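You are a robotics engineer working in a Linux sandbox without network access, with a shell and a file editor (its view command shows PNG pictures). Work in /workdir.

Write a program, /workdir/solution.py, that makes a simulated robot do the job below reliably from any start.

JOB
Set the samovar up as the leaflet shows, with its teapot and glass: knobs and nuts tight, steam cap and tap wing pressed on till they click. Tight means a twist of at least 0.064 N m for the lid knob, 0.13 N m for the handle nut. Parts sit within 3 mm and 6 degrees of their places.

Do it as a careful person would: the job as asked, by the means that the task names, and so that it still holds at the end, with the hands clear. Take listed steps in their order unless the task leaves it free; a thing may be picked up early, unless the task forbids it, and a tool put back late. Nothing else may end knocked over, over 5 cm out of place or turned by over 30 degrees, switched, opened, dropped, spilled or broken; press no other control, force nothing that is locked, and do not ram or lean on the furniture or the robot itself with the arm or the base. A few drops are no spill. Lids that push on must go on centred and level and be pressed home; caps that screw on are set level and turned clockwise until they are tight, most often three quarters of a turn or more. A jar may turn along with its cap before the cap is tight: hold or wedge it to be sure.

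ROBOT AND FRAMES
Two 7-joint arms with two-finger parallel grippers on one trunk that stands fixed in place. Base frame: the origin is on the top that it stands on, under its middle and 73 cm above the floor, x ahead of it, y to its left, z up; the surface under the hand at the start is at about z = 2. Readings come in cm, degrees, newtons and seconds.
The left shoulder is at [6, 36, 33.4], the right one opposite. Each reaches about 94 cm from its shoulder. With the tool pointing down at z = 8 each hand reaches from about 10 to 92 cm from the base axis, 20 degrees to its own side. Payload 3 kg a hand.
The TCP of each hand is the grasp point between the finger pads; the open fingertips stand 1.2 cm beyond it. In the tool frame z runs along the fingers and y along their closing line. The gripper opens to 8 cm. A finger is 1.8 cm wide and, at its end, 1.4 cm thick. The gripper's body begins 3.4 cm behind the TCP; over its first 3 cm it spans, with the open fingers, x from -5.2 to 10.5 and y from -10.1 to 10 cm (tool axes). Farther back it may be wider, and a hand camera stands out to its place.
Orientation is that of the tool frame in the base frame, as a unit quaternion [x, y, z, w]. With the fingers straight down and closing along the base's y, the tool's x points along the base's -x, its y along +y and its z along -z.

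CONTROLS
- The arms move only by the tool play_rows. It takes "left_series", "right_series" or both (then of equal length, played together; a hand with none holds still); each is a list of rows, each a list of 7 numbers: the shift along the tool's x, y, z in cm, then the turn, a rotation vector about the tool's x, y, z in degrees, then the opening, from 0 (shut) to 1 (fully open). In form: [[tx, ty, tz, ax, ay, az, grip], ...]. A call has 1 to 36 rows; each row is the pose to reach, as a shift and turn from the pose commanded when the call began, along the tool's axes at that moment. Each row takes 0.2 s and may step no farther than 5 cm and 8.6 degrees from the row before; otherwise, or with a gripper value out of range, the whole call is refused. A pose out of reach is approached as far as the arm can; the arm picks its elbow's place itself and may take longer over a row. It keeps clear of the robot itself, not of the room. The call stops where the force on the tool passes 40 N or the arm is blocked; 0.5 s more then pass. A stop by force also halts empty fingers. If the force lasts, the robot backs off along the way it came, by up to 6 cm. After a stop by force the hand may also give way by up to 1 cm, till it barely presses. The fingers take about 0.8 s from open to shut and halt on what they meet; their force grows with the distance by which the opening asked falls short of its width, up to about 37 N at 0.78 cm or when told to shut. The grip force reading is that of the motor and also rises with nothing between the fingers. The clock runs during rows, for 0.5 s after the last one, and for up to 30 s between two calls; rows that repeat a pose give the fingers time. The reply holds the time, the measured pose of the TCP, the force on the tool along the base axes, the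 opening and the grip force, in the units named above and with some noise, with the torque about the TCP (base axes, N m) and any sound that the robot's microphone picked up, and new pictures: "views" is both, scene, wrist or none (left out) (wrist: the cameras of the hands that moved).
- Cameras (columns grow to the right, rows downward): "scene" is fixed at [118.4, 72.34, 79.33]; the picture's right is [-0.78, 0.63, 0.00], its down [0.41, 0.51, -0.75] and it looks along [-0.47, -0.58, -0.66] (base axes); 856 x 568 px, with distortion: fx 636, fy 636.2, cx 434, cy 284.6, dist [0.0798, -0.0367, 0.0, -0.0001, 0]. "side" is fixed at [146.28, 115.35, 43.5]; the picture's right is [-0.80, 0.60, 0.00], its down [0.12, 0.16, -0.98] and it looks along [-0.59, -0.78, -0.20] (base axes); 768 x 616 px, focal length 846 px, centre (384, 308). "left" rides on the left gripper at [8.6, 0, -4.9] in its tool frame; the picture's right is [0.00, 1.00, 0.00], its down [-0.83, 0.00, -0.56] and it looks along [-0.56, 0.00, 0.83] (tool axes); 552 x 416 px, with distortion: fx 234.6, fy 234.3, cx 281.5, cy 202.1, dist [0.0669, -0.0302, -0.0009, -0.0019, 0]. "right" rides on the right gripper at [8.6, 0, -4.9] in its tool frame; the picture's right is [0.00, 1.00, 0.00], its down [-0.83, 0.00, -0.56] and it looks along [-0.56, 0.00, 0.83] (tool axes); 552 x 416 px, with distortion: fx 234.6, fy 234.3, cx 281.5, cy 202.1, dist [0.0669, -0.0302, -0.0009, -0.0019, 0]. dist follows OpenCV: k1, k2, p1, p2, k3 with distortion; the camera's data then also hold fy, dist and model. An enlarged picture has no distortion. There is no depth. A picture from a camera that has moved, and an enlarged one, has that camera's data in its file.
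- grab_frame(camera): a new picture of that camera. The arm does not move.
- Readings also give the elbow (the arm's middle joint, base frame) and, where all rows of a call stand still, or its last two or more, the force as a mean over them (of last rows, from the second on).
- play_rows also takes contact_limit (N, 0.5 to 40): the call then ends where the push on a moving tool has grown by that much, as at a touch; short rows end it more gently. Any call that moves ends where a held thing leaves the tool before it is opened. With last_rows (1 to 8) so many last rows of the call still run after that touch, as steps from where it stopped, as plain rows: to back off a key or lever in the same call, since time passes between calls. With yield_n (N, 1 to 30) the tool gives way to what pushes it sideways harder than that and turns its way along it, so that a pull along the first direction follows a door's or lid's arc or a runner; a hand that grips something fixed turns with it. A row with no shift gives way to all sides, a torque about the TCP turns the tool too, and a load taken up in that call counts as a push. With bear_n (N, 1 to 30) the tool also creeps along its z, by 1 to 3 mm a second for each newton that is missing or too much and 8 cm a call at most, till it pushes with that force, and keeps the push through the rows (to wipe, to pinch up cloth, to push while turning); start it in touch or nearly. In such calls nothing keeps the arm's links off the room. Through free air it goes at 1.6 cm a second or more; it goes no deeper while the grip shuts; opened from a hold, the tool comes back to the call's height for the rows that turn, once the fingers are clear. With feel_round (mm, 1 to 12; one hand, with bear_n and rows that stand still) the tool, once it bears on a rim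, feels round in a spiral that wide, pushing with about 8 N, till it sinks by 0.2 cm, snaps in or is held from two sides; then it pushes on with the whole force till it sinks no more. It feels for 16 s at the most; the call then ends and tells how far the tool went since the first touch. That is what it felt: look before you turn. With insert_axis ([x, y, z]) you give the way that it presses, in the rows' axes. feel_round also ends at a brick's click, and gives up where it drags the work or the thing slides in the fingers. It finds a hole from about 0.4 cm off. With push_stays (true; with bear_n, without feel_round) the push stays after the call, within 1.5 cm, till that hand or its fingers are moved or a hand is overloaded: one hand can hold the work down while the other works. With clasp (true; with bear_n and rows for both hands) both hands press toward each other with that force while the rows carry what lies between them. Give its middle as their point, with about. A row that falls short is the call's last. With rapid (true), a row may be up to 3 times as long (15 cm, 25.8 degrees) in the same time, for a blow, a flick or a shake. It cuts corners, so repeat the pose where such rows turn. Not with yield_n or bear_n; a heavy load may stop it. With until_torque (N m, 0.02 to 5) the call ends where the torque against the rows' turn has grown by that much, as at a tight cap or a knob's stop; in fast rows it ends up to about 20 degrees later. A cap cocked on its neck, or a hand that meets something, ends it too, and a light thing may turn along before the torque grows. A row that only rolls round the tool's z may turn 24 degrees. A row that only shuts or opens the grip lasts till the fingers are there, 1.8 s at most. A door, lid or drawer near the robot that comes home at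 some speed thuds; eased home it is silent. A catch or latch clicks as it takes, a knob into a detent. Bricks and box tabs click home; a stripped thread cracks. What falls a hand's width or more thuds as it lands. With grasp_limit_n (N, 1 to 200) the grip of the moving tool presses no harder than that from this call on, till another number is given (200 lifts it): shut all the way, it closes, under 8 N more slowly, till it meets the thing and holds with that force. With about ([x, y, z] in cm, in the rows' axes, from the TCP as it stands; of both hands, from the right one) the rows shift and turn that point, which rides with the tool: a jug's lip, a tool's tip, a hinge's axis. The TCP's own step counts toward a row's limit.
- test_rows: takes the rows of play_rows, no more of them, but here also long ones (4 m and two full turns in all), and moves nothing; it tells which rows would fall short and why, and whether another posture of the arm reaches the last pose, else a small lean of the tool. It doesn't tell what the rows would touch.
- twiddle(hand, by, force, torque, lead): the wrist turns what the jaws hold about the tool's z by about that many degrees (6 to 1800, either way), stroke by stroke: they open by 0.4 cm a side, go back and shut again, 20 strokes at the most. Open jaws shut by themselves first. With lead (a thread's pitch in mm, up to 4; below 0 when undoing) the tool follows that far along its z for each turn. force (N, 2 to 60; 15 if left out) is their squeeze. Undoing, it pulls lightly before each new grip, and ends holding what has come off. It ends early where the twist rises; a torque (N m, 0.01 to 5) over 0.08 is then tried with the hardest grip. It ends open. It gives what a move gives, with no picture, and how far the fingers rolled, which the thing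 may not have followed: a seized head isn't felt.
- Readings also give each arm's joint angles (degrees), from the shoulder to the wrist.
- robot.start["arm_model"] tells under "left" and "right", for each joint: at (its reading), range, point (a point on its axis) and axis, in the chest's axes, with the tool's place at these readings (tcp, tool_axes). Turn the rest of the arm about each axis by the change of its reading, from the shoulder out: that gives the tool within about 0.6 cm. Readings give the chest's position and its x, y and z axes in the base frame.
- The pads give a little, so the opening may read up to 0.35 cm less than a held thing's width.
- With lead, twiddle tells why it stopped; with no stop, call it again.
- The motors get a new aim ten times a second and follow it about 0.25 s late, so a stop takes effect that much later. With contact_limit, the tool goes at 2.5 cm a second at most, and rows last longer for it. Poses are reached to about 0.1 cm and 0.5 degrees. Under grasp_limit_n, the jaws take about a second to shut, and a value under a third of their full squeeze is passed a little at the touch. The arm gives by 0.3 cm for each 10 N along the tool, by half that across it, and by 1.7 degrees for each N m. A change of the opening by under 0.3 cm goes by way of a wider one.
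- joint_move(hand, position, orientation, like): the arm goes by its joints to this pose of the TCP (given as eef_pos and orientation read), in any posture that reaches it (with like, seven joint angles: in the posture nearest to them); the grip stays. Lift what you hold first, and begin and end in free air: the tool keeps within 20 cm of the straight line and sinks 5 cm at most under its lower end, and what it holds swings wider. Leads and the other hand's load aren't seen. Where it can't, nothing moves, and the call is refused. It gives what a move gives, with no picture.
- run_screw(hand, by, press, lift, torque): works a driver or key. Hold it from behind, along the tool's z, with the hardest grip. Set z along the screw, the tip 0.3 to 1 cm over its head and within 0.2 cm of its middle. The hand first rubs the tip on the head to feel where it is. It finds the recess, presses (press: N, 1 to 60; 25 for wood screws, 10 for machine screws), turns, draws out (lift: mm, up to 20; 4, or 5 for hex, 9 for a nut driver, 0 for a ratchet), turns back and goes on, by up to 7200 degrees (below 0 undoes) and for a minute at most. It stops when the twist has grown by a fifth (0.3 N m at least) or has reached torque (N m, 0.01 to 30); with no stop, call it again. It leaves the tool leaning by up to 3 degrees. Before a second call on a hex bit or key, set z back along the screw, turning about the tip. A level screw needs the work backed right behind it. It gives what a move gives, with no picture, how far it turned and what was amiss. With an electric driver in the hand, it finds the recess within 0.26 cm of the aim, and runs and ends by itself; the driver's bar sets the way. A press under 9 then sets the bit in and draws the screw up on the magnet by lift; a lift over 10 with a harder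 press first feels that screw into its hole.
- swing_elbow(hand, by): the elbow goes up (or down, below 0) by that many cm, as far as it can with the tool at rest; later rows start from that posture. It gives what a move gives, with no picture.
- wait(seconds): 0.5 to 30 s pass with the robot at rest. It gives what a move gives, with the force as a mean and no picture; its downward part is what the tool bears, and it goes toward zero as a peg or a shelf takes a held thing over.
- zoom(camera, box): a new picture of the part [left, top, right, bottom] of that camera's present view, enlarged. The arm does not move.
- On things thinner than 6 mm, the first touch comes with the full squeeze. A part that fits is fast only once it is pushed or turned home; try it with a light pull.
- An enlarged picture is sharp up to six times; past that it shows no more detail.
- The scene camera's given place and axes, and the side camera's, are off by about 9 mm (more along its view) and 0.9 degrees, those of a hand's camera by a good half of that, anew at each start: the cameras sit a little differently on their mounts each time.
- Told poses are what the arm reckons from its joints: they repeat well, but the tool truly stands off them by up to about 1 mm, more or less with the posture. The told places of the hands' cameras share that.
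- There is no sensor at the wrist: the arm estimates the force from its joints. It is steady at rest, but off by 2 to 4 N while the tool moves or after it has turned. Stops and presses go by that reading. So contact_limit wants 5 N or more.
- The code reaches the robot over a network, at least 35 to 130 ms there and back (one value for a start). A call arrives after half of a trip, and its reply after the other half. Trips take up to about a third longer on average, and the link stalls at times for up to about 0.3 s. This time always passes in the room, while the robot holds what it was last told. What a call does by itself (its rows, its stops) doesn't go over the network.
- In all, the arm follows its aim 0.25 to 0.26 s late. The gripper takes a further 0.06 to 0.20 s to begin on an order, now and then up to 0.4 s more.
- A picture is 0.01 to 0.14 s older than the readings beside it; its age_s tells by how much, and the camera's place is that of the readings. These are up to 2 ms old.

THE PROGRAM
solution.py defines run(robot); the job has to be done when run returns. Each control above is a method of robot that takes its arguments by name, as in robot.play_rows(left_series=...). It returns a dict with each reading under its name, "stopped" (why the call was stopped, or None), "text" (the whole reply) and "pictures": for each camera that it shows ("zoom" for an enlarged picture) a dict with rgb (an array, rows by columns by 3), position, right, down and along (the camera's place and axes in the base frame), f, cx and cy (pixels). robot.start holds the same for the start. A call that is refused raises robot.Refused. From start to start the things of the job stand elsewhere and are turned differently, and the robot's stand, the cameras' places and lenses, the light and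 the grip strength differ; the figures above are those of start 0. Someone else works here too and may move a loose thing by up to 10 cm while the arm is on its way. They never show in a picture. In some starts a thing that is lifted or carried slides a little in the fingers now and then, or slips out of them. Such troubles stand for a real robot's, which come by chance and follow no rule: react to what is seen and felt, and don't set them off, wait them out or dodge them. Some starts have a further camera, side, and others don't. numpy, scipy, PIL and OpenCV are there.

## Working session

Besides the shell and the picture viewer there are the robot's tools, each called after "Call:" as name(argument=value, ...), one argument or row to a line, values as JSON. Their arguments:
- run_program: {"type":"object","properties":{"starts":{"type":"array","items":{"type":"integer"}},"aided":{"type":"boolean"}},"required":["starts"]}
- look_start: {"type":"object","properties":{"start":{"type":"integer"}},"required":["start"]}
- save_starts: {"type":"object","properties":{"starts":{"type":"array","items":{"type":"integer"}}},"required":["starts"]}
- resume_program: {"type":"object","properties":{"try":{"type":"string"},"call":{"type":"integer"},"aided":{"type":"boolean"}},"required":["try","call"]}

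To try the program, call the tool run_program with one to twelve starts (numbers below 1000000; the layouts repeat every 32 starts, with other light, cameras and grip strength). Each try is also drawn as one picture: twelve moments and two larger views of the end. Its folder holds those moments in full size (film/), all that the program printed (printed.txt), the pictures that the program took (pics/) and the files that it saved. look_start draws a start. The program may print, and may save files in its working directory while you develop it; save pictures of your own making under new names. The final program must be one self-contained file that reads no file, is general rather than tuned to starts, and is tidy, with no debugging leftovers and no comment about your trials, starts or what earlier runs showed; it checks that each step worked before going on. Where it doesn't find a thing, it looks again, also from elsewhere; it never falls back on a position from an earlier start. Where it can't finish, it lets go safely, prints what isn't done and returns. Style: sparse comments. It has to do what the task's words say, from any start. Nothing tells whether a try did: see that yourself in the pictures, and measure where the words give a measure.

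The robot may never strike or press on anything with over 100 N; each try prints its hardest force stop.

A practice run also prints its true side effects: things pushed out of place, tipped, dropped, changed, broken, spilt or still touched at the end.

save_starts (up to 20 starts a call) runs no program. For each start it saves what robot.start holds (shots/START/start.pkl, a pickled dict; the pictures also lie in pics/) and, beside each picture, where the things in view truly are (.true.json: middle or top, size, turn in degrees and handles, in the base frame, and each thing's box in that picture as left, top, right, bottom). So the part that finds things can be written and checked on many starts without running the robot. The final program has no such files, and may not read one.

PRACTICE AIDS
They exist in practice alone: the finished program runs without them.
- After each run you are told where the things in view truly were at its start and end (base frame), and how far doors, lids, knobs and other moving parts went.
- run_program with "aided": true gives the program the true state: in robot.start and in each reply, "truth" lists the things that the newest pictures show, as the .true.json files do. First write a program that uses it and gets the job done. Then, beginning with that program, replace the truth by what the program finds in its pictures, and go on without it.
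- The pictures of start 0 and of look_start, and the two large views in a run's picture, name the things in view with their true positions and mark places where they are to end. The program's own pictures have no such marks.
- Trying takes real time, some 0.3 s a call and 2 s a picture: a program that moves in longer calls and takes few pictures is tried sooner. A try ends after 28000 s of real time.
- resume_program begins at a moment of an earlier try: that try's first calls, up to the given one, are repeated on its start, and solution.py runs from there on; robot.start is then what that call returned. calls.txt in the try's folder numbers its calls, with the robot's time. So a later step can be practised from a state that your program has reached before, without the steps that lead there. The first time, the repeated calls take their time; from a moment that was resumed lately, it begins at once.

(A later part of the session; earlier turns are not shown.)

```bash
cd /workdir; dev/lg 34 3 5 2>&1 | cut -c1-200 | head -220
```

```text
169|228 ==== STEP 3 knob
169|228 PLAN knob seat right cost 2.65 pitch 0 w 1.90 yaw -40 91 cpu 54
177|242 measure knob [-0.02 0.01 0.05 0 0 0] at [72.79 -32.51 2.85] tilt 0.20 sup [0.71 0.73] [280, 278, 64] v65,66
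180|247 took [-0.01 0 0.02 0.07 -0.15 -0.27] gap -0.11 f [2.00 2.60 1.90]
187|258 mate lid [-0.23 -0.12 0.07] -2.58 sup 0.66 v67,68
188|258 hold 0.06 [0.00 0 -0.01 0 -0.60 0] gap 1.79 sup 0.63 v69
191|263 lower [0.01 -0.02 0.37 0.08 -0.02 0.13] f [-1.10 1.30 0.30] gap 1.79 True
192|264 lower [0.02 -0.03 0.37 0.08 -0.02 0.13] f [0.70 0.20 0.50] gap 1.79 True
209|326   ! twiddle [56.64 -11.43 21.24] None the twist at the wrist rose to the torque asked for 22.0
209|326 tighten -45.00 25.00 1062.00 the twist at the wrist rose to the torque asked for 2 [-0.20 0.40 -1.40]
213|329 measure knob [-0.02 0.04 0.13 0 0 0] at [56.63 -11.48 19.08] tilt 0.58 sup [0.68 0.73] [215, 216, 19] v70,71
213|329 mate lid [-0.10 0.09 0.05] 0 sup 0.61 v70,71
213|329 VERIFY knob [0.25 0.13 0]
214|331 ==== STEP 4 knob
214|331 PLAN knob stage [59.25 -30.09 2.95] t11 right cost 10.23 pitch 67 w 1.90 yaw 6 0 cpu 59
218|340 measure knob [-0.04 0.04 -0.02 -0.45 0.48 0] at [53.59 -25.12 2.94] tilt 89.61 sup [0.67 0.66] [258, 257, 43] v72,73
221|345 took [0.01 0.01 -0.02 0.11 -0.06 0.09] gap -0.11 f [-0.30 -0.30 0.60]
228|358 lower [0.08 0.01 0.29 -0.10 0.06 0.24] f [1.10 -0.60 2.40] gap 1.74 True
229|360 lower [0.08 0.02 0.29 -0.28 0.09 0.07] f [-1.30 -0.80 2.10] gap 1.74 True
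231|362 PLAN knob seat right cost 2.56 pitch 0 w 1.90 yaw 5 81 cpu 61
235|368 measure knob [0.25 0.12 0.06 0 0 0] at [59.31 -30.10 2.86] tilt 0.38 sup [0.66 0.67] [204, 79, 30] v74,75
238|373 took [-0.04 -0.10 0.04 0 0 0.12] gap -0.11 f [1.70 -0.90 -0.90]
240|377   ! play_rows [57.40 -11.14 27.34] thud  12 (right hand): the held thing left the tool
240|377 PRINT the knob slipped out of the fingers; looking again
253|400 SCENE  LACKS [] cpu 63.18
253|400 PLAN knob seat left cost 5.85 pitch 0 w 1.90 yaw -109 -98 cpu 64
261|415 measure knob [-0.06 0.13 2.36 177.01 0 -2.38] at [58.46 -22.58 5.10] tilt 176.65 sup [0.28 0.26] [0, 0, 10] v80,81
261|415 PRINT the knob is not where it was; looking again
280|449 SCENE  LACKS [] cpu 66.59
280|449 PLAN knob stage [58.18 -32.09 4.09] t100 right cost 29.14 pitch 150 w 1.90 yaw 156 0 cpu 79
284|468 measure knob [-0.10 0.08 -0.13 3.11 2.91 -0.01] at [58.39 -22.66 5.27] tilt 179.37 sup [0.39 0.43] [108, 108, 4] v86,87
287|473 took [0.03 -0.02 0.08 -0.13 -0.07 -0.15] gap -0.11 f [-2.80 -1.40 2.30]
294|488 lower [0.23 0.05 -0.11 0.13 0.15 -0.03] f [-2.40 0.70 0.10] gap 1.79 True
295|489 lower [0.25 0.03 -0.02 0.13 0.15 -0.03] f [1.00 -2.20 0.70] gap 1.79 True
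297|492 PLAN knob stage [63.09 -29.17 2.87] t5 right cost 10.11 pitch 60 w 1.90 yaw 0 -45 cpu 82
301|500 measure knob [0 0.01 -0.19 -0.08 0.08 0] at [58.37 -32.09 3.73] tilt 89.91 sup [0.46 0.59] [160, 155, 164] v88,89
304|505 took [-0.01 0.04 0.02 0.05 0 -0.09] gap -0.11 f [-1.10 0.40 -0.50]
311|517 lower [0.03 -0.05 -0.05 0.14 0.08 -0.24] f [-1.00 -0.60 0.70] gap 1.79 False
313|520 PLAN knob seat right cost 3.20 pitch 0 w 1.90 yaw 84 131 cpu 85
319|531 measure knob [0.21 -0.05 0.01 0 0 0.02] at [63.05 -29.34 2.81] tilt 1.30 sup [0.26 0.13] [0, 0, 0] v90,91
319|531 PRINT the knob is not where it was; looking again
334|557 SCENE knob 72 (65,-30) t90 LACKS [] cpu 87.60
334|557 PLAN knob stage [66.18 -27.26 2.94] t11 right cost 11.10 pitch 67 w 1.90 yaw -48 -45 cpu 90
340|569 measure knob [0.01 0.03 0.02 1.25 -0.45 0] at [65.54 -31.24 3.73] tilt 89.43 sup [0.65 0.64] [254, 253, 51] v96,97
343|574 took [0.05 0.01 0.06 -0.05 -0.06 -0.16] gap -0.11 f [-1.10 -1.20 0.90]
349|586 lower [0.04 0 -0.01 0.18 0.18 -0.08] f [-3.50 1.50 3.00] gap 1.79 False
351|588 PLAN knob seat right cost 3.51 pitch 0 w 1.90 yaw -25 131 cpu 93
358|597 measure knob [0.19 -0.22 0.06 0 0 0] at [66.25 -27.29 2.86] tilt 0.51 sup [0.71 0.69] [221, 220, 51] v98,99
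361|603 took [-0.02 0.01 0.05 -0.09 0.14 0.48] gap -0.11 f [1.90 2.00 -2.40]
369|615 mate lid [-0.14 -0.03 0.01] 1.50 sup 0.67 v100,101
370|615 hold 0.07 [-0.02 0 -0.04 0.06 -0.63 0] gap 1.79 sup 0.69 v102
373|620 lower [-0.03 -0.06 0.37 0.25 0.14 -0.02] f [1.40 0.40 -0.10] gap 1.79 True
374|622 lower [0.02 -0.04 0.37 0.12 0.04 -0.02] f [-1.20 -0.60 -0.80] gap 1.79 True
389|683   ! twiddle [54.38 -2.45 21.21] None the twist at the wrist rose to the torque asked for 22.0
389|683 tighten -10.00 65.00 1062.00 the twist at the wrist rose to the torque asked for 2 [0.00 0.50 -1.40]
393|687 measure knob [-0.10 0.04 0.11 0 0 0] at [54.43 -2.54 19.06] tilt 0.15 sup [0.72 0.69] [193, 192, 23] v103,104
393|687 mate lid [0.21 0.02 0.07] 0 sup 0.75 v103,104
393|687 VERIFY knob [0.38 0.11 0]
393|687 PLAN knob seat left cost 2.61 pitch 0 w 1.90 yaw -79 -79 cpu 96
403|704 measure knob [0 -0.01 -0.05 0 0 0] at [54.44 -2.53 19.01] tilt 0.77 sup [0.70 0.65] [215, 214, 0] v105,106
406|709 took [-0.08 -0.01 -0.02 0.15 0.18 -0.03] gap -0.11 f [0.80 0.80 -0.20]
412|716 measure knob [0.02 0 0.08 0 0 0] at [54.48 -2.49 19.03] tilt 0.76 sup [0.65 0.70] [200, 199, 9] v107,108
412|716 mate lid [0 0.03 -0.06] 0 sup 0.57 v107,108
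412|716 VERIFY knob [0.33 0.08 0]
412|716 PLAN knob seat left cost 5.02 pitch 0 w 1.90 yaw -49 -49 cpu 99
416|721 measure knob [-0.04 -0.01 -0.02 0 0 0] at [54.51 -2.51 19.01] tilt 0.68 sup [0.70 0.66] [232, 231, 15] v109,110
419|727 took [0.10 0 0 -0.06 0.41 0.16] gap -0.14 f [1.00 -1.70 0.30]
425|733 measure knob [0.02 0.04 0.04 0 0 0] at [54.55 -2.50 18.99] tilt 0.88 sup [0.67 0.68] [202, 200, 0] v111,112
425|733 mate lid [0.04 0.02 -0.07] 0 sup 0.61 v111,112
425|733 VERIFY knob [0.30 0.04 0]
425|733 PLAN knob stage [47.00 -25.09 2.00] t0 right cost 5.95 pitch 0 w 1.90 yaw -59 -45 cpu 105
436|755 measure knob [0.01 0.03 0.10 0 0 0] at [54.52 -2.51 19.09] tilt 0.66 sup [0.71 0.74] [244, 243, 25] v113,114
439|760 took [0.02 -0.08 0.06 0 0 -0.15] gap -0.14 f [0.70 -1.20 -1.10]
439|760 PRINT the knob is caught; looking again
462|799 SCENE  LACKS [] cpu 107.82
462|799 PLAN knob stage [47.00 -25.09 2.00] t0 right cost 6.28 pitch 0 w 1.90 yaw -59 45 cpu 113
466|811 measure knob [-0.06 0.02 -0.01 0 0 0] at [54.49 -2.60 19.08] tilt 0.50 sup [0.72 0.74] [255, 254, 47] v119,120
469|816 took [-0.03 -0.01 0.04 -0.27 -0.24 0.20] gap -0.14 f [-0.10 -2.70 1.50]
469|816 PRINT the knob is caught; looking again
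469|816 PRINT Stopped: debug limit. Not done: knob, grip, grip, nut, nut, spindle, wing, crown, teapot, strainer, potlid, holder, glass.
475|826 END cpu 114.16
```

```bash
cd /workdir; wc -l src/*; cat src/k_job*
```

```text
   101 src/a_head.py
   180 src/b_shapes.py
    94 src/c_parts.py
    83 src/d_kin.py
   154 src/e_vision.py
   175 src/f_arm.py
   192 src/g_scene.py
   259 src/h_plan.py
   244 src/i_find.py
   159 src/j_cell.py
   463 src/k_job.py
  2104 total
# ---------------------------------------------------------------- the job

class Job(Cell):
    def __init__(self, robot):
        super().__init__(robot)
        self.surveyed, self.failed, self.origin = False, None, None

    def mate(self, step):
        return self.scene.named(step.mate)[0]

    def seat(self, step):
        return pose(self.body.T[:3, :3], apply(self.mate(step).T, step.seat))

    def mouth(self, step):
        return apply(self.seat(step), step.mouth[0] * level(np.arange(0, 360, 30.0)) + UP * (step.mouth[1] + 0.15))

    def place(self, step):
        """Where the seat belongs, which is elsewhere only if the lid has turned."""
        return pose(self.body.T[:3, :3], self.mate(step).T[:3, 3]) @ pose(p=step.seat)

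    def misfit(self, thing, step):
        """How far a thing is beside and above its place, and by how many degrees it leans or is turned."""
        T = inv(self.place(step)) @ thing.T
        turn = np.abs(wrap(heading(T[:3, 0]) - np.array(step.facings))).min() * bool(thing.shape.trim)
        return np.array([norm(T[:2, 3]), T[2, 3], np.hypot(thing.tilt, turn)])

    def on_post(self, T, step):
        offset = T[:3, 3] - self.seat(step)[:3, 3]
        return PERCH[step.name] and norm(offset[:2]) < 0.45 and offset[2] < PERCH[step.name] + 0.25 and tilt(T) < 25

    def direct_plan(self, step):
        """A function that gives a planner's best way from a pose straight to the step's seat."""
        mouth = self.mouth(step)
        seats = shifted(self.seat(step), UP * LET_GO[step.name]) @ pose(rot("z", np.array(step.facings)))
        threaded = step.name in THREADS

        @remembered
        def extra(planner, arm, tool):
            hidden = 1 - self.in_sight(arm, shifted(tool, UP * (step.entry + 2)), mouth, planner.thing)
            return 1.5 * hidden + (max(300 / max(np.ptp(planner.swing(arm, tool)), 1) - 2.5, 0) if threaded else 0)

        def direct(planner, T=seats[0]):
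            goals = [(0, goal) for goal in ([T] if threaded and self.on_post(T, step) else seats)]
            choices = grasps(step.name, T, [0] if threaded else range(-30, 31, 6), 1)
            return planner.best(T, choices, lambda grasp: goals, 14, extra)

        return direct

    def choose(self, step):
        """The next move for this step: its part to the seat or to a better spot, or another thing out of the way."""
        scene, direct = self.scene, self.direct_plan(step)
        loose = [t for t in scene.things if t.loose]
        things = [t for t in loose if t.name == step.name]
        things = [t for t in things if self.misfit(t, step)[0] < 2] or things
        for ignored in ([], loose):
            planners = [Planner(scene, self.arms, t, *ignored) for t in things]
            plan = cheapest(p.towards(p.thing.T, direct, 0) for p in planners)
            if (not plan or plan.cost > 6) and direct(planners[0]):
                plan = cheapest(p.towards(p.thing.T, direct) for p in planners)
            if plan:
                return self.clearing(plan) if ignored else plan
        if direct(planners[0]):
            for ignored in ([], loose):
                plan = cheapest(Planner(scene, self.arms, t, *ignored).drawing_out() for t in things)
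                if plan:
                    return self.clearing(plan) if ignored else plan
        return self.making_room(step, things[0])

    def clearing(self, plan):
        """A plan that moves the loose thing which is most in the way of another plan."""
        def room(thing):
            obstacles = Obstacles(self.scene, thing.cloud)
            return min(min(obstacles.hand_gap(tool, hand_boxes(plan.grasp.opening, 6)), obstacles.arm_gap(plan.arm, plan.arm.chain.solve(tool)[0]))
                       for tool in np.array([plan.thing.T, plan.goal]) @ plan.grasp.tool)

        return self.removal(min((t for t in self.scene.things if t.loose and t is not plan.thing), key=room))

    def removal(self, thing):
        planner = Planner(self.scene, self.arms, thing)
        plan = planner.aside(thing.T, [thing.T] * 9) or planner.drawing_out()
        if not plan:
            raise Trouble(f"the {thing.name} is in the way")
        return plan

    def swept(self, goal):
        """The things that the tray would meet on its way to the goal."""
        way = inv(between(self.body.T, goal, np.linspace(0.2, 1, 5)))
        return [t for t in self.scene.things if t is not self.body and not t.fitted
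                and any(self.body.shape.covers(apply(back, t.cloud), 0.7).any() for back in way)]

    def sliding(self, goal):
        """A plan that slides the samovar to the goal by the ring on its tray."""
        body, motion = self.body, goal @ inv(self.body.T)
        here, there = (Planner(scene, self.arms, copy.copy(body)) for scene in (self.scene, self.scene.supposing(motion)))
        way = unit((goal - body.T)[:3] @ [*RING, 0, 1])

        def extra(planner, arm, tool):
            return there.cost(arm, motion @ tool, 6.5, 0) + 20 * norm(np.cross(way, tool[:3, 1])) ** 2

        plan = here.best(body.T, grasps("body", body.T, range(-60, 61, 10)), lambda grasp: [(0, body.T)], 20, extra)
        return plan and plan._replace(thing=body, goal=goal, final=False)

    def making_room(self, step, thing):
        """Where the samovar keeps the arms from the part or from its seat: a plan that shifts it, or what hinders that."""
        lever, ring = self.body.T[:3, :3] @ [RING[0] - 1.5, RING[1], 0], apply(self.body.T, [*RING, 0])
        best, trial = (np.inf, None, []), copy.copy(self)
        for length, bearing in itertools.product((4, 7, 10), range(0, 360, 30)):
            pull = length * level(bearing)
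            # Pulled off its centre of mass, the tray turns by about this much of its own accord.
            motion = pose(rot("z", 0.15 * np.cross(lever, pull)[2]), ring + pull) @ pose(p=-ring)
            goal = motion @ self.body.T
            met, x = self.swept(goal), apply(goal, self.body.shape.cloud)[:, 0]
            cost = 1.5 * length + 4 * len(met)
            if cost + 5 < best[0] and all(t.loose for t in met) and x.min() > 44 and x.max() < TABLE_EDGE:
                trial.scene = self.scene.supposing(motion, *met)
                planner = Planner(trial.scene, self.arms, thing)
                seating = trial.direct_plan(step)(planner)
                fetching = seating and planner.aside(thing.T)
                plan = fetching and self.sliding(goal)
                if plan:
                    best = min(best, (cost + seating.cost + fetching.cost + plan.cost / 2, plan, met), key=lambda option: option[0])
        if not best[1]:
            raise Trouble(f"no hand can get the {step.name} to its place")
        return self.removal(best[2][0]) if best[2] else best[1]

    def homing(self):
        """A plan that slides the samovar back if it was shifted by more than a little."""
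        middles = [[0, 0, 0], [5, 0, 0]]
        if norm(apply(self.body.T, middles) - apply(self.home, middles)).max() < 4.4:
            return None
        met = [t for t in self.swept(self.home) if t.loose]
        return self.removal(met[0]) if met else self.sliding(self.home)

    def measure(self, thing, views):
        """Fits a thing's pose to close views, also from higher up and upside down. Gives whether each view bears it out."""
        shape, others, spin = alone(thing.shape), self.scene.others(thing), 20 / thing.shape.radius * bool(thing.shape.trim)
        before = thing.T  #DBG
        fits = [fit(shape, T, views, freedom(0.15, [4, 4, spin], T[:3, :3]), 0.5, others)
                for T in (thing.T, shifted(thing.T, 0.5 * UP), thing.T @ thing.shape.flip)]
        evidence = [max(support - 0.25, 0) * sum(len(sight(view, thing.shape, T, others)[0]) for view in views) for T, support in fits]
        thing.T = fits[np.argmax(np.multiply(evidence, [1, 0.95, 0.85]))][0]
        if thing.tilt > 5:
            thing.T, _ = fit(shape, thing.T, views, freedom(0.15, [4, 4, spin], thing.T[:3, :3]), 0.5, others)
        raw = thing.tilt  #DBG
        self.scene.settle(thing, 0.25)
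        if thing.tilt < 0.1:
            thing.T, _ = fit(shape, thing.T, views, freedom([0.1, 0.1, 0.07], [0, 0, spin / 3]), 0.25, others, 2)
        supports = [fit(shape, thing.T, [view], freedom(0.02), 0.12, others, 1)[1] for view in views]
        note("measure", thing.name, vec(inv(before) @ thing.T), "at", thing.T[:3, 3], "tilt", raw, "sup", np.array(supports), [int(e) for e in evidence], views=views, things=[thing])  #DBG
        seen = min(filter(None, supports), default=0.0) > 0.27
        thing.credit = float(seen or thing.fast)
        return seen

    def measure_mate(self, step, views, thing):
        """Corrects the mate's pose. Gives False where the views should show it and do not."""
        mate = self.mate(step)
        free = freedom([0.15, 0.15, 0.08], [0, 0, 10 / mate.shape.radius * bool(mate.shape.trim)])
        T, support = fit(alone(mate.shape), mate.T, views, free, 0.5, self.scene.others(mate, thing))
        note("mate", mate.name, apply(T, step.seat) - apply(mate.T, step.seat), vec(inv(mate.T) @ T)[5], "sup", support, views=views, things=[Thing(mate.name, T)])  #DBG
        if support > 0.25:
            mate.T = shifted(T, UP * (mate.T[2, 3] - T[2, 3]))
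        return not 0 < support <= 0.25

    def measure_hold(self, arm):
        """Corrects where the load sits in the fingers, across the camera's line of sight."""
        thing = arm.load
        thing.T = arm.tool @ arm.hold
        view = arm.view(thing.cloud, 0.6)
        free = freedom([0.15, 0.05, 0.15], [1, 3, 2 * bool(thing.shape.trim)], arm.tool[:3, :3])
        T, support = fit(alone(thing.shape), thing.T, [view], free, 0.5, self.scene.others(thing))
        ray = unit(thing.middle - view.eye)
        slide = apply(T, thing.shape.middle) - thing.middle
        if norm(np.cross(slide, ray)) < 0.2:
            T = shifted(T, -ray * dot(slide, ray))
        note("hold", float(dot(slide, ray)), vec(inv(arm.tool) @ T @ inv(arm.hold)), "gap", arm.gap, "sup", support, views=[view], things=[Thing(thing.name, T)])  #DBG
        if support < 0.25:
            raise Trouble(f"the {thing.name} has shifted in the fingers")
        arm.hold = inv(arm.tool) @ T

    def take(self, plan):
        """Looks at the thing closely and grips it. Gives False where what it saw calls for another plan."""
        thing, arm, grasp = plan.thing, plan.arm, plan.grasp
        arm.opening = grasp.opening
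        standoff = np.clip(2.5 - apply(inv(grasp.tool), thing.shape.cloud)[:, 2].min(), 4, 6)
        planner, tool, axis = Planner(self.scene, self.arms, thing), thing.T @ grasp.tool, thing.T[:3, 2]
        if planner.obstacles.headroom(arm, backed(tool, standoff), 0.5) > 0:
            standoff = 6
        if not self.measure(thing, self.approach(arm, backed(tool, standoff), tool, thing.cloud, thing)):
            raise Trouble(f"the {thing.name} is not where it was")
        tool, boxes = thing.T @ grasp.tool, hand_boxes(grasp.opening - 0.3, standoff)
        sunk = max(0.07 - planner.obstacles.above_ground(tool, boxes), 0)
        tool = shifted(tool, UP * sunk)
        if sunk > 0.2 or angle(axis, thing.T[:3, 2]) > 15 or planner.obstacles.hand_gap(tool, boxes) < 0.05:
            note("replan", sunk)  #DBG
            return False
        self.grip(plan, tool, standoff - 0.5)
        hold = inv(arm.tool) @ thing.T
        arm.load, arm.hold = thing, shifted(hold, [0, -apply(hold, grasp.tool[:3, 3])[1], 0])
        return True

    def grip(self, plan, tool, standoff):
        thing, arm, grasp = plan.thing, plan.arm, plan.grasp
        arm.reach(backed(tool, standoff))
        for _ in range(3):
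            if not arm.move(tool, step=0.5, contact_limit=9)["stopped"]:
                break
        if norm(arm.tool[:3, 3] - tool[:3, 3]) > 0.3:
            raise Trouble(f"the fingers were held up on their way to the {thing.name}")
        arm.jaws(0, 20 if thing.name == "glass" or grasp.rough else 200)
        note("took", vec(inv(tool) @ arm.tool), "gap", arm.gap - grasp.width, "f", arm.force)  #DBG
        if not (0.2 if grasp.rough else grasp.width - 0.45) < arm.gap < grasp.width + 0.25:
            raise Trouble(f"the fingers missed the {thing.name}")

    def slide(self, plan):
        arm, grasp, step = plan.arm, plan.grasp, next(step for step in STEPS if step.name == "holder")
        arm.opening, tool = grasp.opening, self.body.T @ grasp.tool
        self.surveyed = False
        if self.measure_mate(step, self.approach(arm, backed(tool, 4.5), tool, self.mouth(step)), None):
            start, end = shifted(np.array([self.body.T, plan.goal]) @ grasp.tool, -0.1 * UP)
            self.grip(plan, start, 4)
            arm.move(end, step=0.3, contact_limit=32)
            note("slid", vec(inv(end) @ arm.tool), arm.force, arm.gap, "expect", plan.goal[:2, 3], heading(plan.goal[:3, 0]))  #DBG
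            done = 1 - norm((end - arm.tool)[:3, 3]) / norm((end - start)[:3, 3])
            self.scene.slide(between(self.body.T, plan.goal, done) @ inv(self.body.T))
            arm.jaws(grasp.opening)
            arm.move(shifted(arm.tool, 4 * UP), step=1.5)

    def lift(self, arm, height=1.5):
        """Raises the load, unless a light pull shows it to be fast."""
        thing, start, raised = arm.load, arm.tool, shifted(arm.tool, height * UP)
        thing.T = start @ arm.hold
        if thing.cloud[:, 2].min() < MAT + 0.2 and self.scene.obstacles(thing).headroom(arm, start, 0.1) > 4:
            raised = backed(start, 6)
        for _ in range(0 if thing.fast else 3):
            before = arm.tool[2, 3]
            stop = arm.move(raised, step=0.4, contact_limit=12)["stopped"]
            if not stop and not self.hooked(arm):
                return True
            note("lift stop", arm.tool[2, 3] - before, arm.force)  #DBG
            if not stop or arm.tool[2, 3] - before < 0.6:
                self.lower(arm, thing.T, 0)
                break
        return False

    def hooked(self, arm):
        """Whether the part that a fastener sat on has risen with it."""
        foot = arm.load.T[:3, 3]
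        under = min((t for t in self.scene.things if t.fitted), key=lambda t: norm(t.cloud - foot).min(), default=None)
        if not (PERCH[arm.load.name] and under and norm(under.cloud - foot).min() < 1.3):
            return False
        views, others = [arm.view(under.cloud, 1)], self.scene.others(under, arm.load)
        stayed, rose = (fit(alone(under.shape), T, views, freedom(0.1, 2), 0.4, others)[1]
                        for T in (under.T, arm.tool @ arm.hold @ inv(arm.load.T) @ under.T))
        note("hooked", under.name, stayed, rose, views=views, things=[under])  #DBG
        return rose > stayed

    def lower(self, arm, goal, beyond):
        """Lets the load down onto the goal till it bears. Gives how far above the goal it stays."""
        for _ in range(4):
            before = arm.tool[2, 3]
            stop = arm.move(shifted(goal, -beyond * UP) @ inv(arm.hold), step=0.2, contact_limit=6)["stopped"]
            note("lower", vec(inv(goal) @ arm.tool @ arm.hold), "f", arm.force, "gap", arm.gap, bool(stop))  #DBG
            above = (arm.tool @ arm.hold)[2, 3] - goal[2, 3]
            if not stop or above < 0.1 or before - arm.tool[2, 3] < 0.1:
                break
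        return above

    def let_go(self, arm, away=UP):
        arm.load.T, arm.load = arm.tool @ arm.hold, None
        if arm.opening == 0:
            arm.jaws(arm.gap + 0.9)
        arm.reach(shifted(arm.tool, 4 * away), step=1.5)

    def set_down(self, arm, goal, doubt=0.9):
        thing = arm.load
        self.go(arm, shifted(goal, (doubt + 1.1) * UP) @ inv(arm.hold))
        arm.reach(shifted(goal, doubt * UP) @ inv(arm.hold))
        self.lower(arm, goal, 0.15)
        self.let_go(arm, -arm.tool[:3, 2])
        self.scene.drop(thing)

    def insert(self, arm, step, spin):
        """Brings the load over its mate, measures both and lets it down onto its seat."""
        thing, slack = arm.load, max(PERCH[step.name] + 0.22, min(step.entry / 2, 0.5))
        for _ in range(3):
            work = self.seat(step) @ spin @ inv(arm.hold)
            if not self.measure_mate(step, self.approach(arm, shifted(work, UP * (step.entry + 2)), work, self.mouth(step)), thing):
                raise Moved(f"the {step.mate} is not where it was")
            self.measure_hold(arm)
            goal = shifted(self.seat(step) @ spin, UP * LET_GO[step.name])
            for height in (1.2, 0.5):
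                arm.reach(shifted(self.seat(step) @ spin, UP * (step.entry + height)) @ inv(arm.hold))
            above = self.lower(arm, goal, 0 if LET_GO[step.name] else 0.35)
            if above > max(slack, step.entry - 0.5 - LET_GO[step.name]):
                down = (arm.tool[:3, :3].T @ -UP).round(4).tolist()
                arm.play([arm.tool] * 2, bear_n=8, feel_round=3, insert_axis=down)
                above = self.lower(arm, pose(goal[:3, :3], (*(arm.tool @ arm.hold)[:2, 3], goal[2, 3])), 0 if LET_GO[step.name] else 0.35)
            if above < slack or not self.lift(arm, step.entry + 1.5 - above):
                return
        raise Trouble(f"the {step.name} does not go onto the {step.mate}")

    def press(self, arm):
        for force in (15, 22, 30):
            if not arm.load.fast:
                arm.move(shifted(arm.tool, -1.3 * UP), step=0.1, contact_limit=force)
                note("press", force, arm.tool[:3, 3], arm.force)  #DBG

    def tighten(self, arm, step):
        """Runs the load down its thread, stroke by stroke within the hand's room, and turns on till the twist is felt."""
        thing, (pitch, length, twist) = arm.load, THREADS[step.name]
        home = shifted(arm.tool, -UP * pitch * max(length - thing.screwed, 0) / 360)
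        low, high = Planner(self.scene, self.arms, thing).swing(arm, home)
        high = min(high, max(low + 160, 80))
        low, room, arm.opening = max(low, high - 160), high, 2.7
        if step.name in G["lazy"]: arm.stroke(room, arm.tool); return True  #DBG
        limit = max(thing.screwed, length) + 500
        while thing.screwed < limit and high - low > 10:
            turn = np.clip(length - 40 - thing.screwed, 0, room)
            thing.screwed += turn
            if room > 10 and not turn:
                reply = arm.call("twiddle", hand=arm.hand, by=room, force=250 * twist, torque=twist, lead=10 * pitch)
                thing.screwed += max(reply.get("fingers rolled", 0), 10)
                note("tighten", low, high, thing.screwed, reply["stopped"], reply.get("strokes"), arm.force)  #DBG
                if reply["stopped"]:
                    return "torque asked for" in reply["stopped"]
            arm.stroke(turn, backed(home, pitch * max(length - thing.screwed, 0) / 360) @ pose(rot("z", low)))
            room = high - low
        return False

    def verify(self, arm, thing, step):
        """Whether the part is seen in its place."""
        thing.T = expected = pose(align(thing.T[:3, 2], UP) @ thing.T[:3, :3], (*thing.T[:2, 3], self.seat(step)[2, 3]))
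        views = [arm.view(thing.cloud, 1.2)]
        self.go(arm, self.vantage(arm, arm.tool, thing.cloud[::40], thing))
        views.append(arm.view(thing.cloud, 1.2))
        if not self.measure(thing, views):
            thing.T = expected
            return False
        if step.mate == "lid" or self.misfit(thing, step)[0] > 0.2:
            self.measure_mate(step, views, None)
        misfit = self.misfit(thing, step)
        if step.name in G["lazy"]: misfit[1] -= PERCH[step.name]  #DBG
        note("VERIFY", step.name, misfit)  #DBG
        if (np.abs(misfit) > [0.27, 0.27, 4.5]).any():
            return False
        thing.T = shifted(thing.T, -misfit[1] * UP)
        return True

    def fit_part(self, plan, step):
        arm, thing = plan.arm, plan.thing
        spin = pose(self.seat(step)[:3, :3].T @ plan.goal[:3, :3])
        if not self.on_post(thing.T, step) and self.lift(arm):
            self.insert(arm, step, spin)
        elif self.misfit(thing, step)[0] > 2:
            raise Trouble(f"the {thing.name} is caught")
        elif step.mate == "lid":
            arm.move(shifted(arm.tool, (self.place(step) - thing.T)[:3, 3] * [1, 1, 0]), step=0.2)
        elif thing.shape.trim:
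            arm.move(pose(plan.goal[:3, :3], thing.T[:3, 3]) @ inv(arm.hold))
        if step.name in CLICKING:
            self.press(arm)
        elif step.name in THREADS and not thing.fast:
            thing.fast = self.tighten(arm, step)
        self.let_go(arm)
        thing.fitted = self.verify(arm, thing, step) and (thing.fast or not PERCH[step.name])

    def free_hand(self, arm):
        """Puts down whatever the hand still holds, and lifts the hand clear."""
        if arm.load and arm.opening == 0 and self.lift(arm):
            arm.load.T, tool = arm.tool @ arm.hold, inv(arm.hold)
            grasp = Grasp(tool, arm.gap + 0.1, np.degrees(np.arctan2(tool[2, 0], -tool[2, 2])), 0)
            planner = Planner(self.scene, self.arms, arm.load)
            _, goal = planner.delivery(arm, grasp, planner.rests)
            self.set_down(arm, self.origin if goal is None else goal, 3)
        elif arm.load:
            self.let_go(arm)
        else:
            arm.jaws(min(arm.gap + 0.9, 8))
            arm.move(backed(arm.tool, 6 if self.scene.obstacles().headroom(arm, arm.tool, 1) > 0 else 2), step=1.5, contact_limit=20)

    def prepare(self):
        for arm in self.arms:
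            if not arm.calibrate():
                self.park(arm)
                arm.calibrate()

    def regain(self, name):
        """Frees the hand and looks again after a failed move, and makes sure that the named part is known."""
        if self.failed:
            self.free_hand(self.failed.arm)
            self.look_around(self.failed.thing.middle, 15)
            self.surveyed &= not self.scene.lacks(self.failed.thing.name)
            self.failed = None
        while not self.surveyed or name and not any(t.loose for t in self.scene.named(name)):
            if self.sweeps > 9:
                raise Trouble(f"the {name or 'samovar'} was not found")
            self.survey()
            self.surveyed = self.sweeps > 1 or not any(map(self.scene.lacks, SHAPES))

    def carry_out(self, plan, step):
        """Gives whether the step's part is now in its place."""
        self.failed, self.origin = plan, plan.thing.T
        dbg_plan(plan)  #DBG
        poses = [(plan.arm.hand, T @ plan.grasp.tool) for T in (plan.thing.T, plan.goal)]
        self.scene.mishaps.append(poses[0])
        if plan.thing is self.body:
            self.slide(plan)
            self.scene.mishaps.pop()
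        elif self.take(plan):
            self.scene.mishaps[-1] = poses[1]
            if plan.final:
                self.fit_part(plan, step)
            elif self.lift(plan.arm):
                self.set_down(plan.arm, plan.goal)
            else:
                raise Trouble(f"the {plan.thing.name} is caught")
            if plan.thing.fitted or not plan.final:
                self.scene.mishaps.pop()
        self.failed = None
        return plan.thing.fitted

    def install(self, step):
        fitted = False
        for _ in range(16):
            if _ >= G["tries"]: raise Trouble("debug limit")  #DBG
            try:
                self.regain(None if fitted else step.name)
                dbg_step(self, step)  #DBG
                plan = self.homing() if fitted else self.choose(step)
                if not plan:
                    return
                fitted |= self.carry_out(plan, step)
            except SETBACKS as trouble:
                if not isinstance(trouble, Trouble): note("PRINT", __import__("traceback").format_exc())  #DBG
                print(f"{trouble}; looking again")
                self.surveyed &= bool(self.failed) and not isinstance(trouble, Moved)
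        if not fitted:
            raise Trouble(f"the {step.name} could not be fitted")

    def withdraw(self, arm):
        for _ in range(4):
            with contextlib.suppress(*SETBACKS):
                if arm.load:
                    self.free_hand(arm)
                return self.park(arm)
        print(f"Not done: taking the {arm.hand} hand clear.")


def run(robot):
    cv2.setNumThreads(1)
    job, left = Job(robot), list(STEPS)
    job, left = dbg_start(robot, job, left)  #DBG
    try:
        if not job.sweeps:  #DBG
            job.prepare()
        while left:
            job.install(left[0])
            left.pop(0)
    except Trouble as trouble:
        print(f"Stopped: {trouble}. Not done: {', '.join(step.name for step in left)}.")
    for arm in sorted(job.arms, key=lambda arm: not arm.load):
        job.withdraw(arm)
    dbg_end(job)  #DBG
```

```bash
cd /workdir; ls runs | tail -30; ls runs/035_start34; for d in runs/03[015]_start*; do echo $d; grep -h "VERIFY lid\|VERIFY knob\|mate lid" $d/printed.txt | cut -c1-90 | tr '\n' ';' | sed 's/ sup [0-9.]* v[0-9,]*//g; s/[0-9]*|[0-9]* //g' | cut -c1-600; echo; done
```

```text
027_start29
027_start3
027_start9
028_start10
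028_start24
028_start27
029_start10
029_start3
029_start4
030_start33
030_start37
030_start38
030_start39
030_start43
030_start48
031_start49
031_start51
031_start52
031_start58
031_start60
031_start63
032_start58
033_start58
034_start63
035_start34
035_start40
035_start47
035_start50
035_start54
035_start64
calls.txt
film
film.png
joints.txt
log.txt
pics
printed.txt
solution.py
state0.pkl
state1.pkl
state2.pkl
state3.pkl
state4.pkl
views.pkl
runs/030_start33

runs/030_start37

runs/030_start38

runs/030_start39

runs/030_start43

runs/030_start48

runs/031_start49

runs/031_start51

runs/031_start52

runs/031_start58

runs/031_start60

runs/031_start63

runs/035_start34

runs/035_start40

runs/035_start47

runs/035_start50

runs/035_start54

runs/035_start64
```

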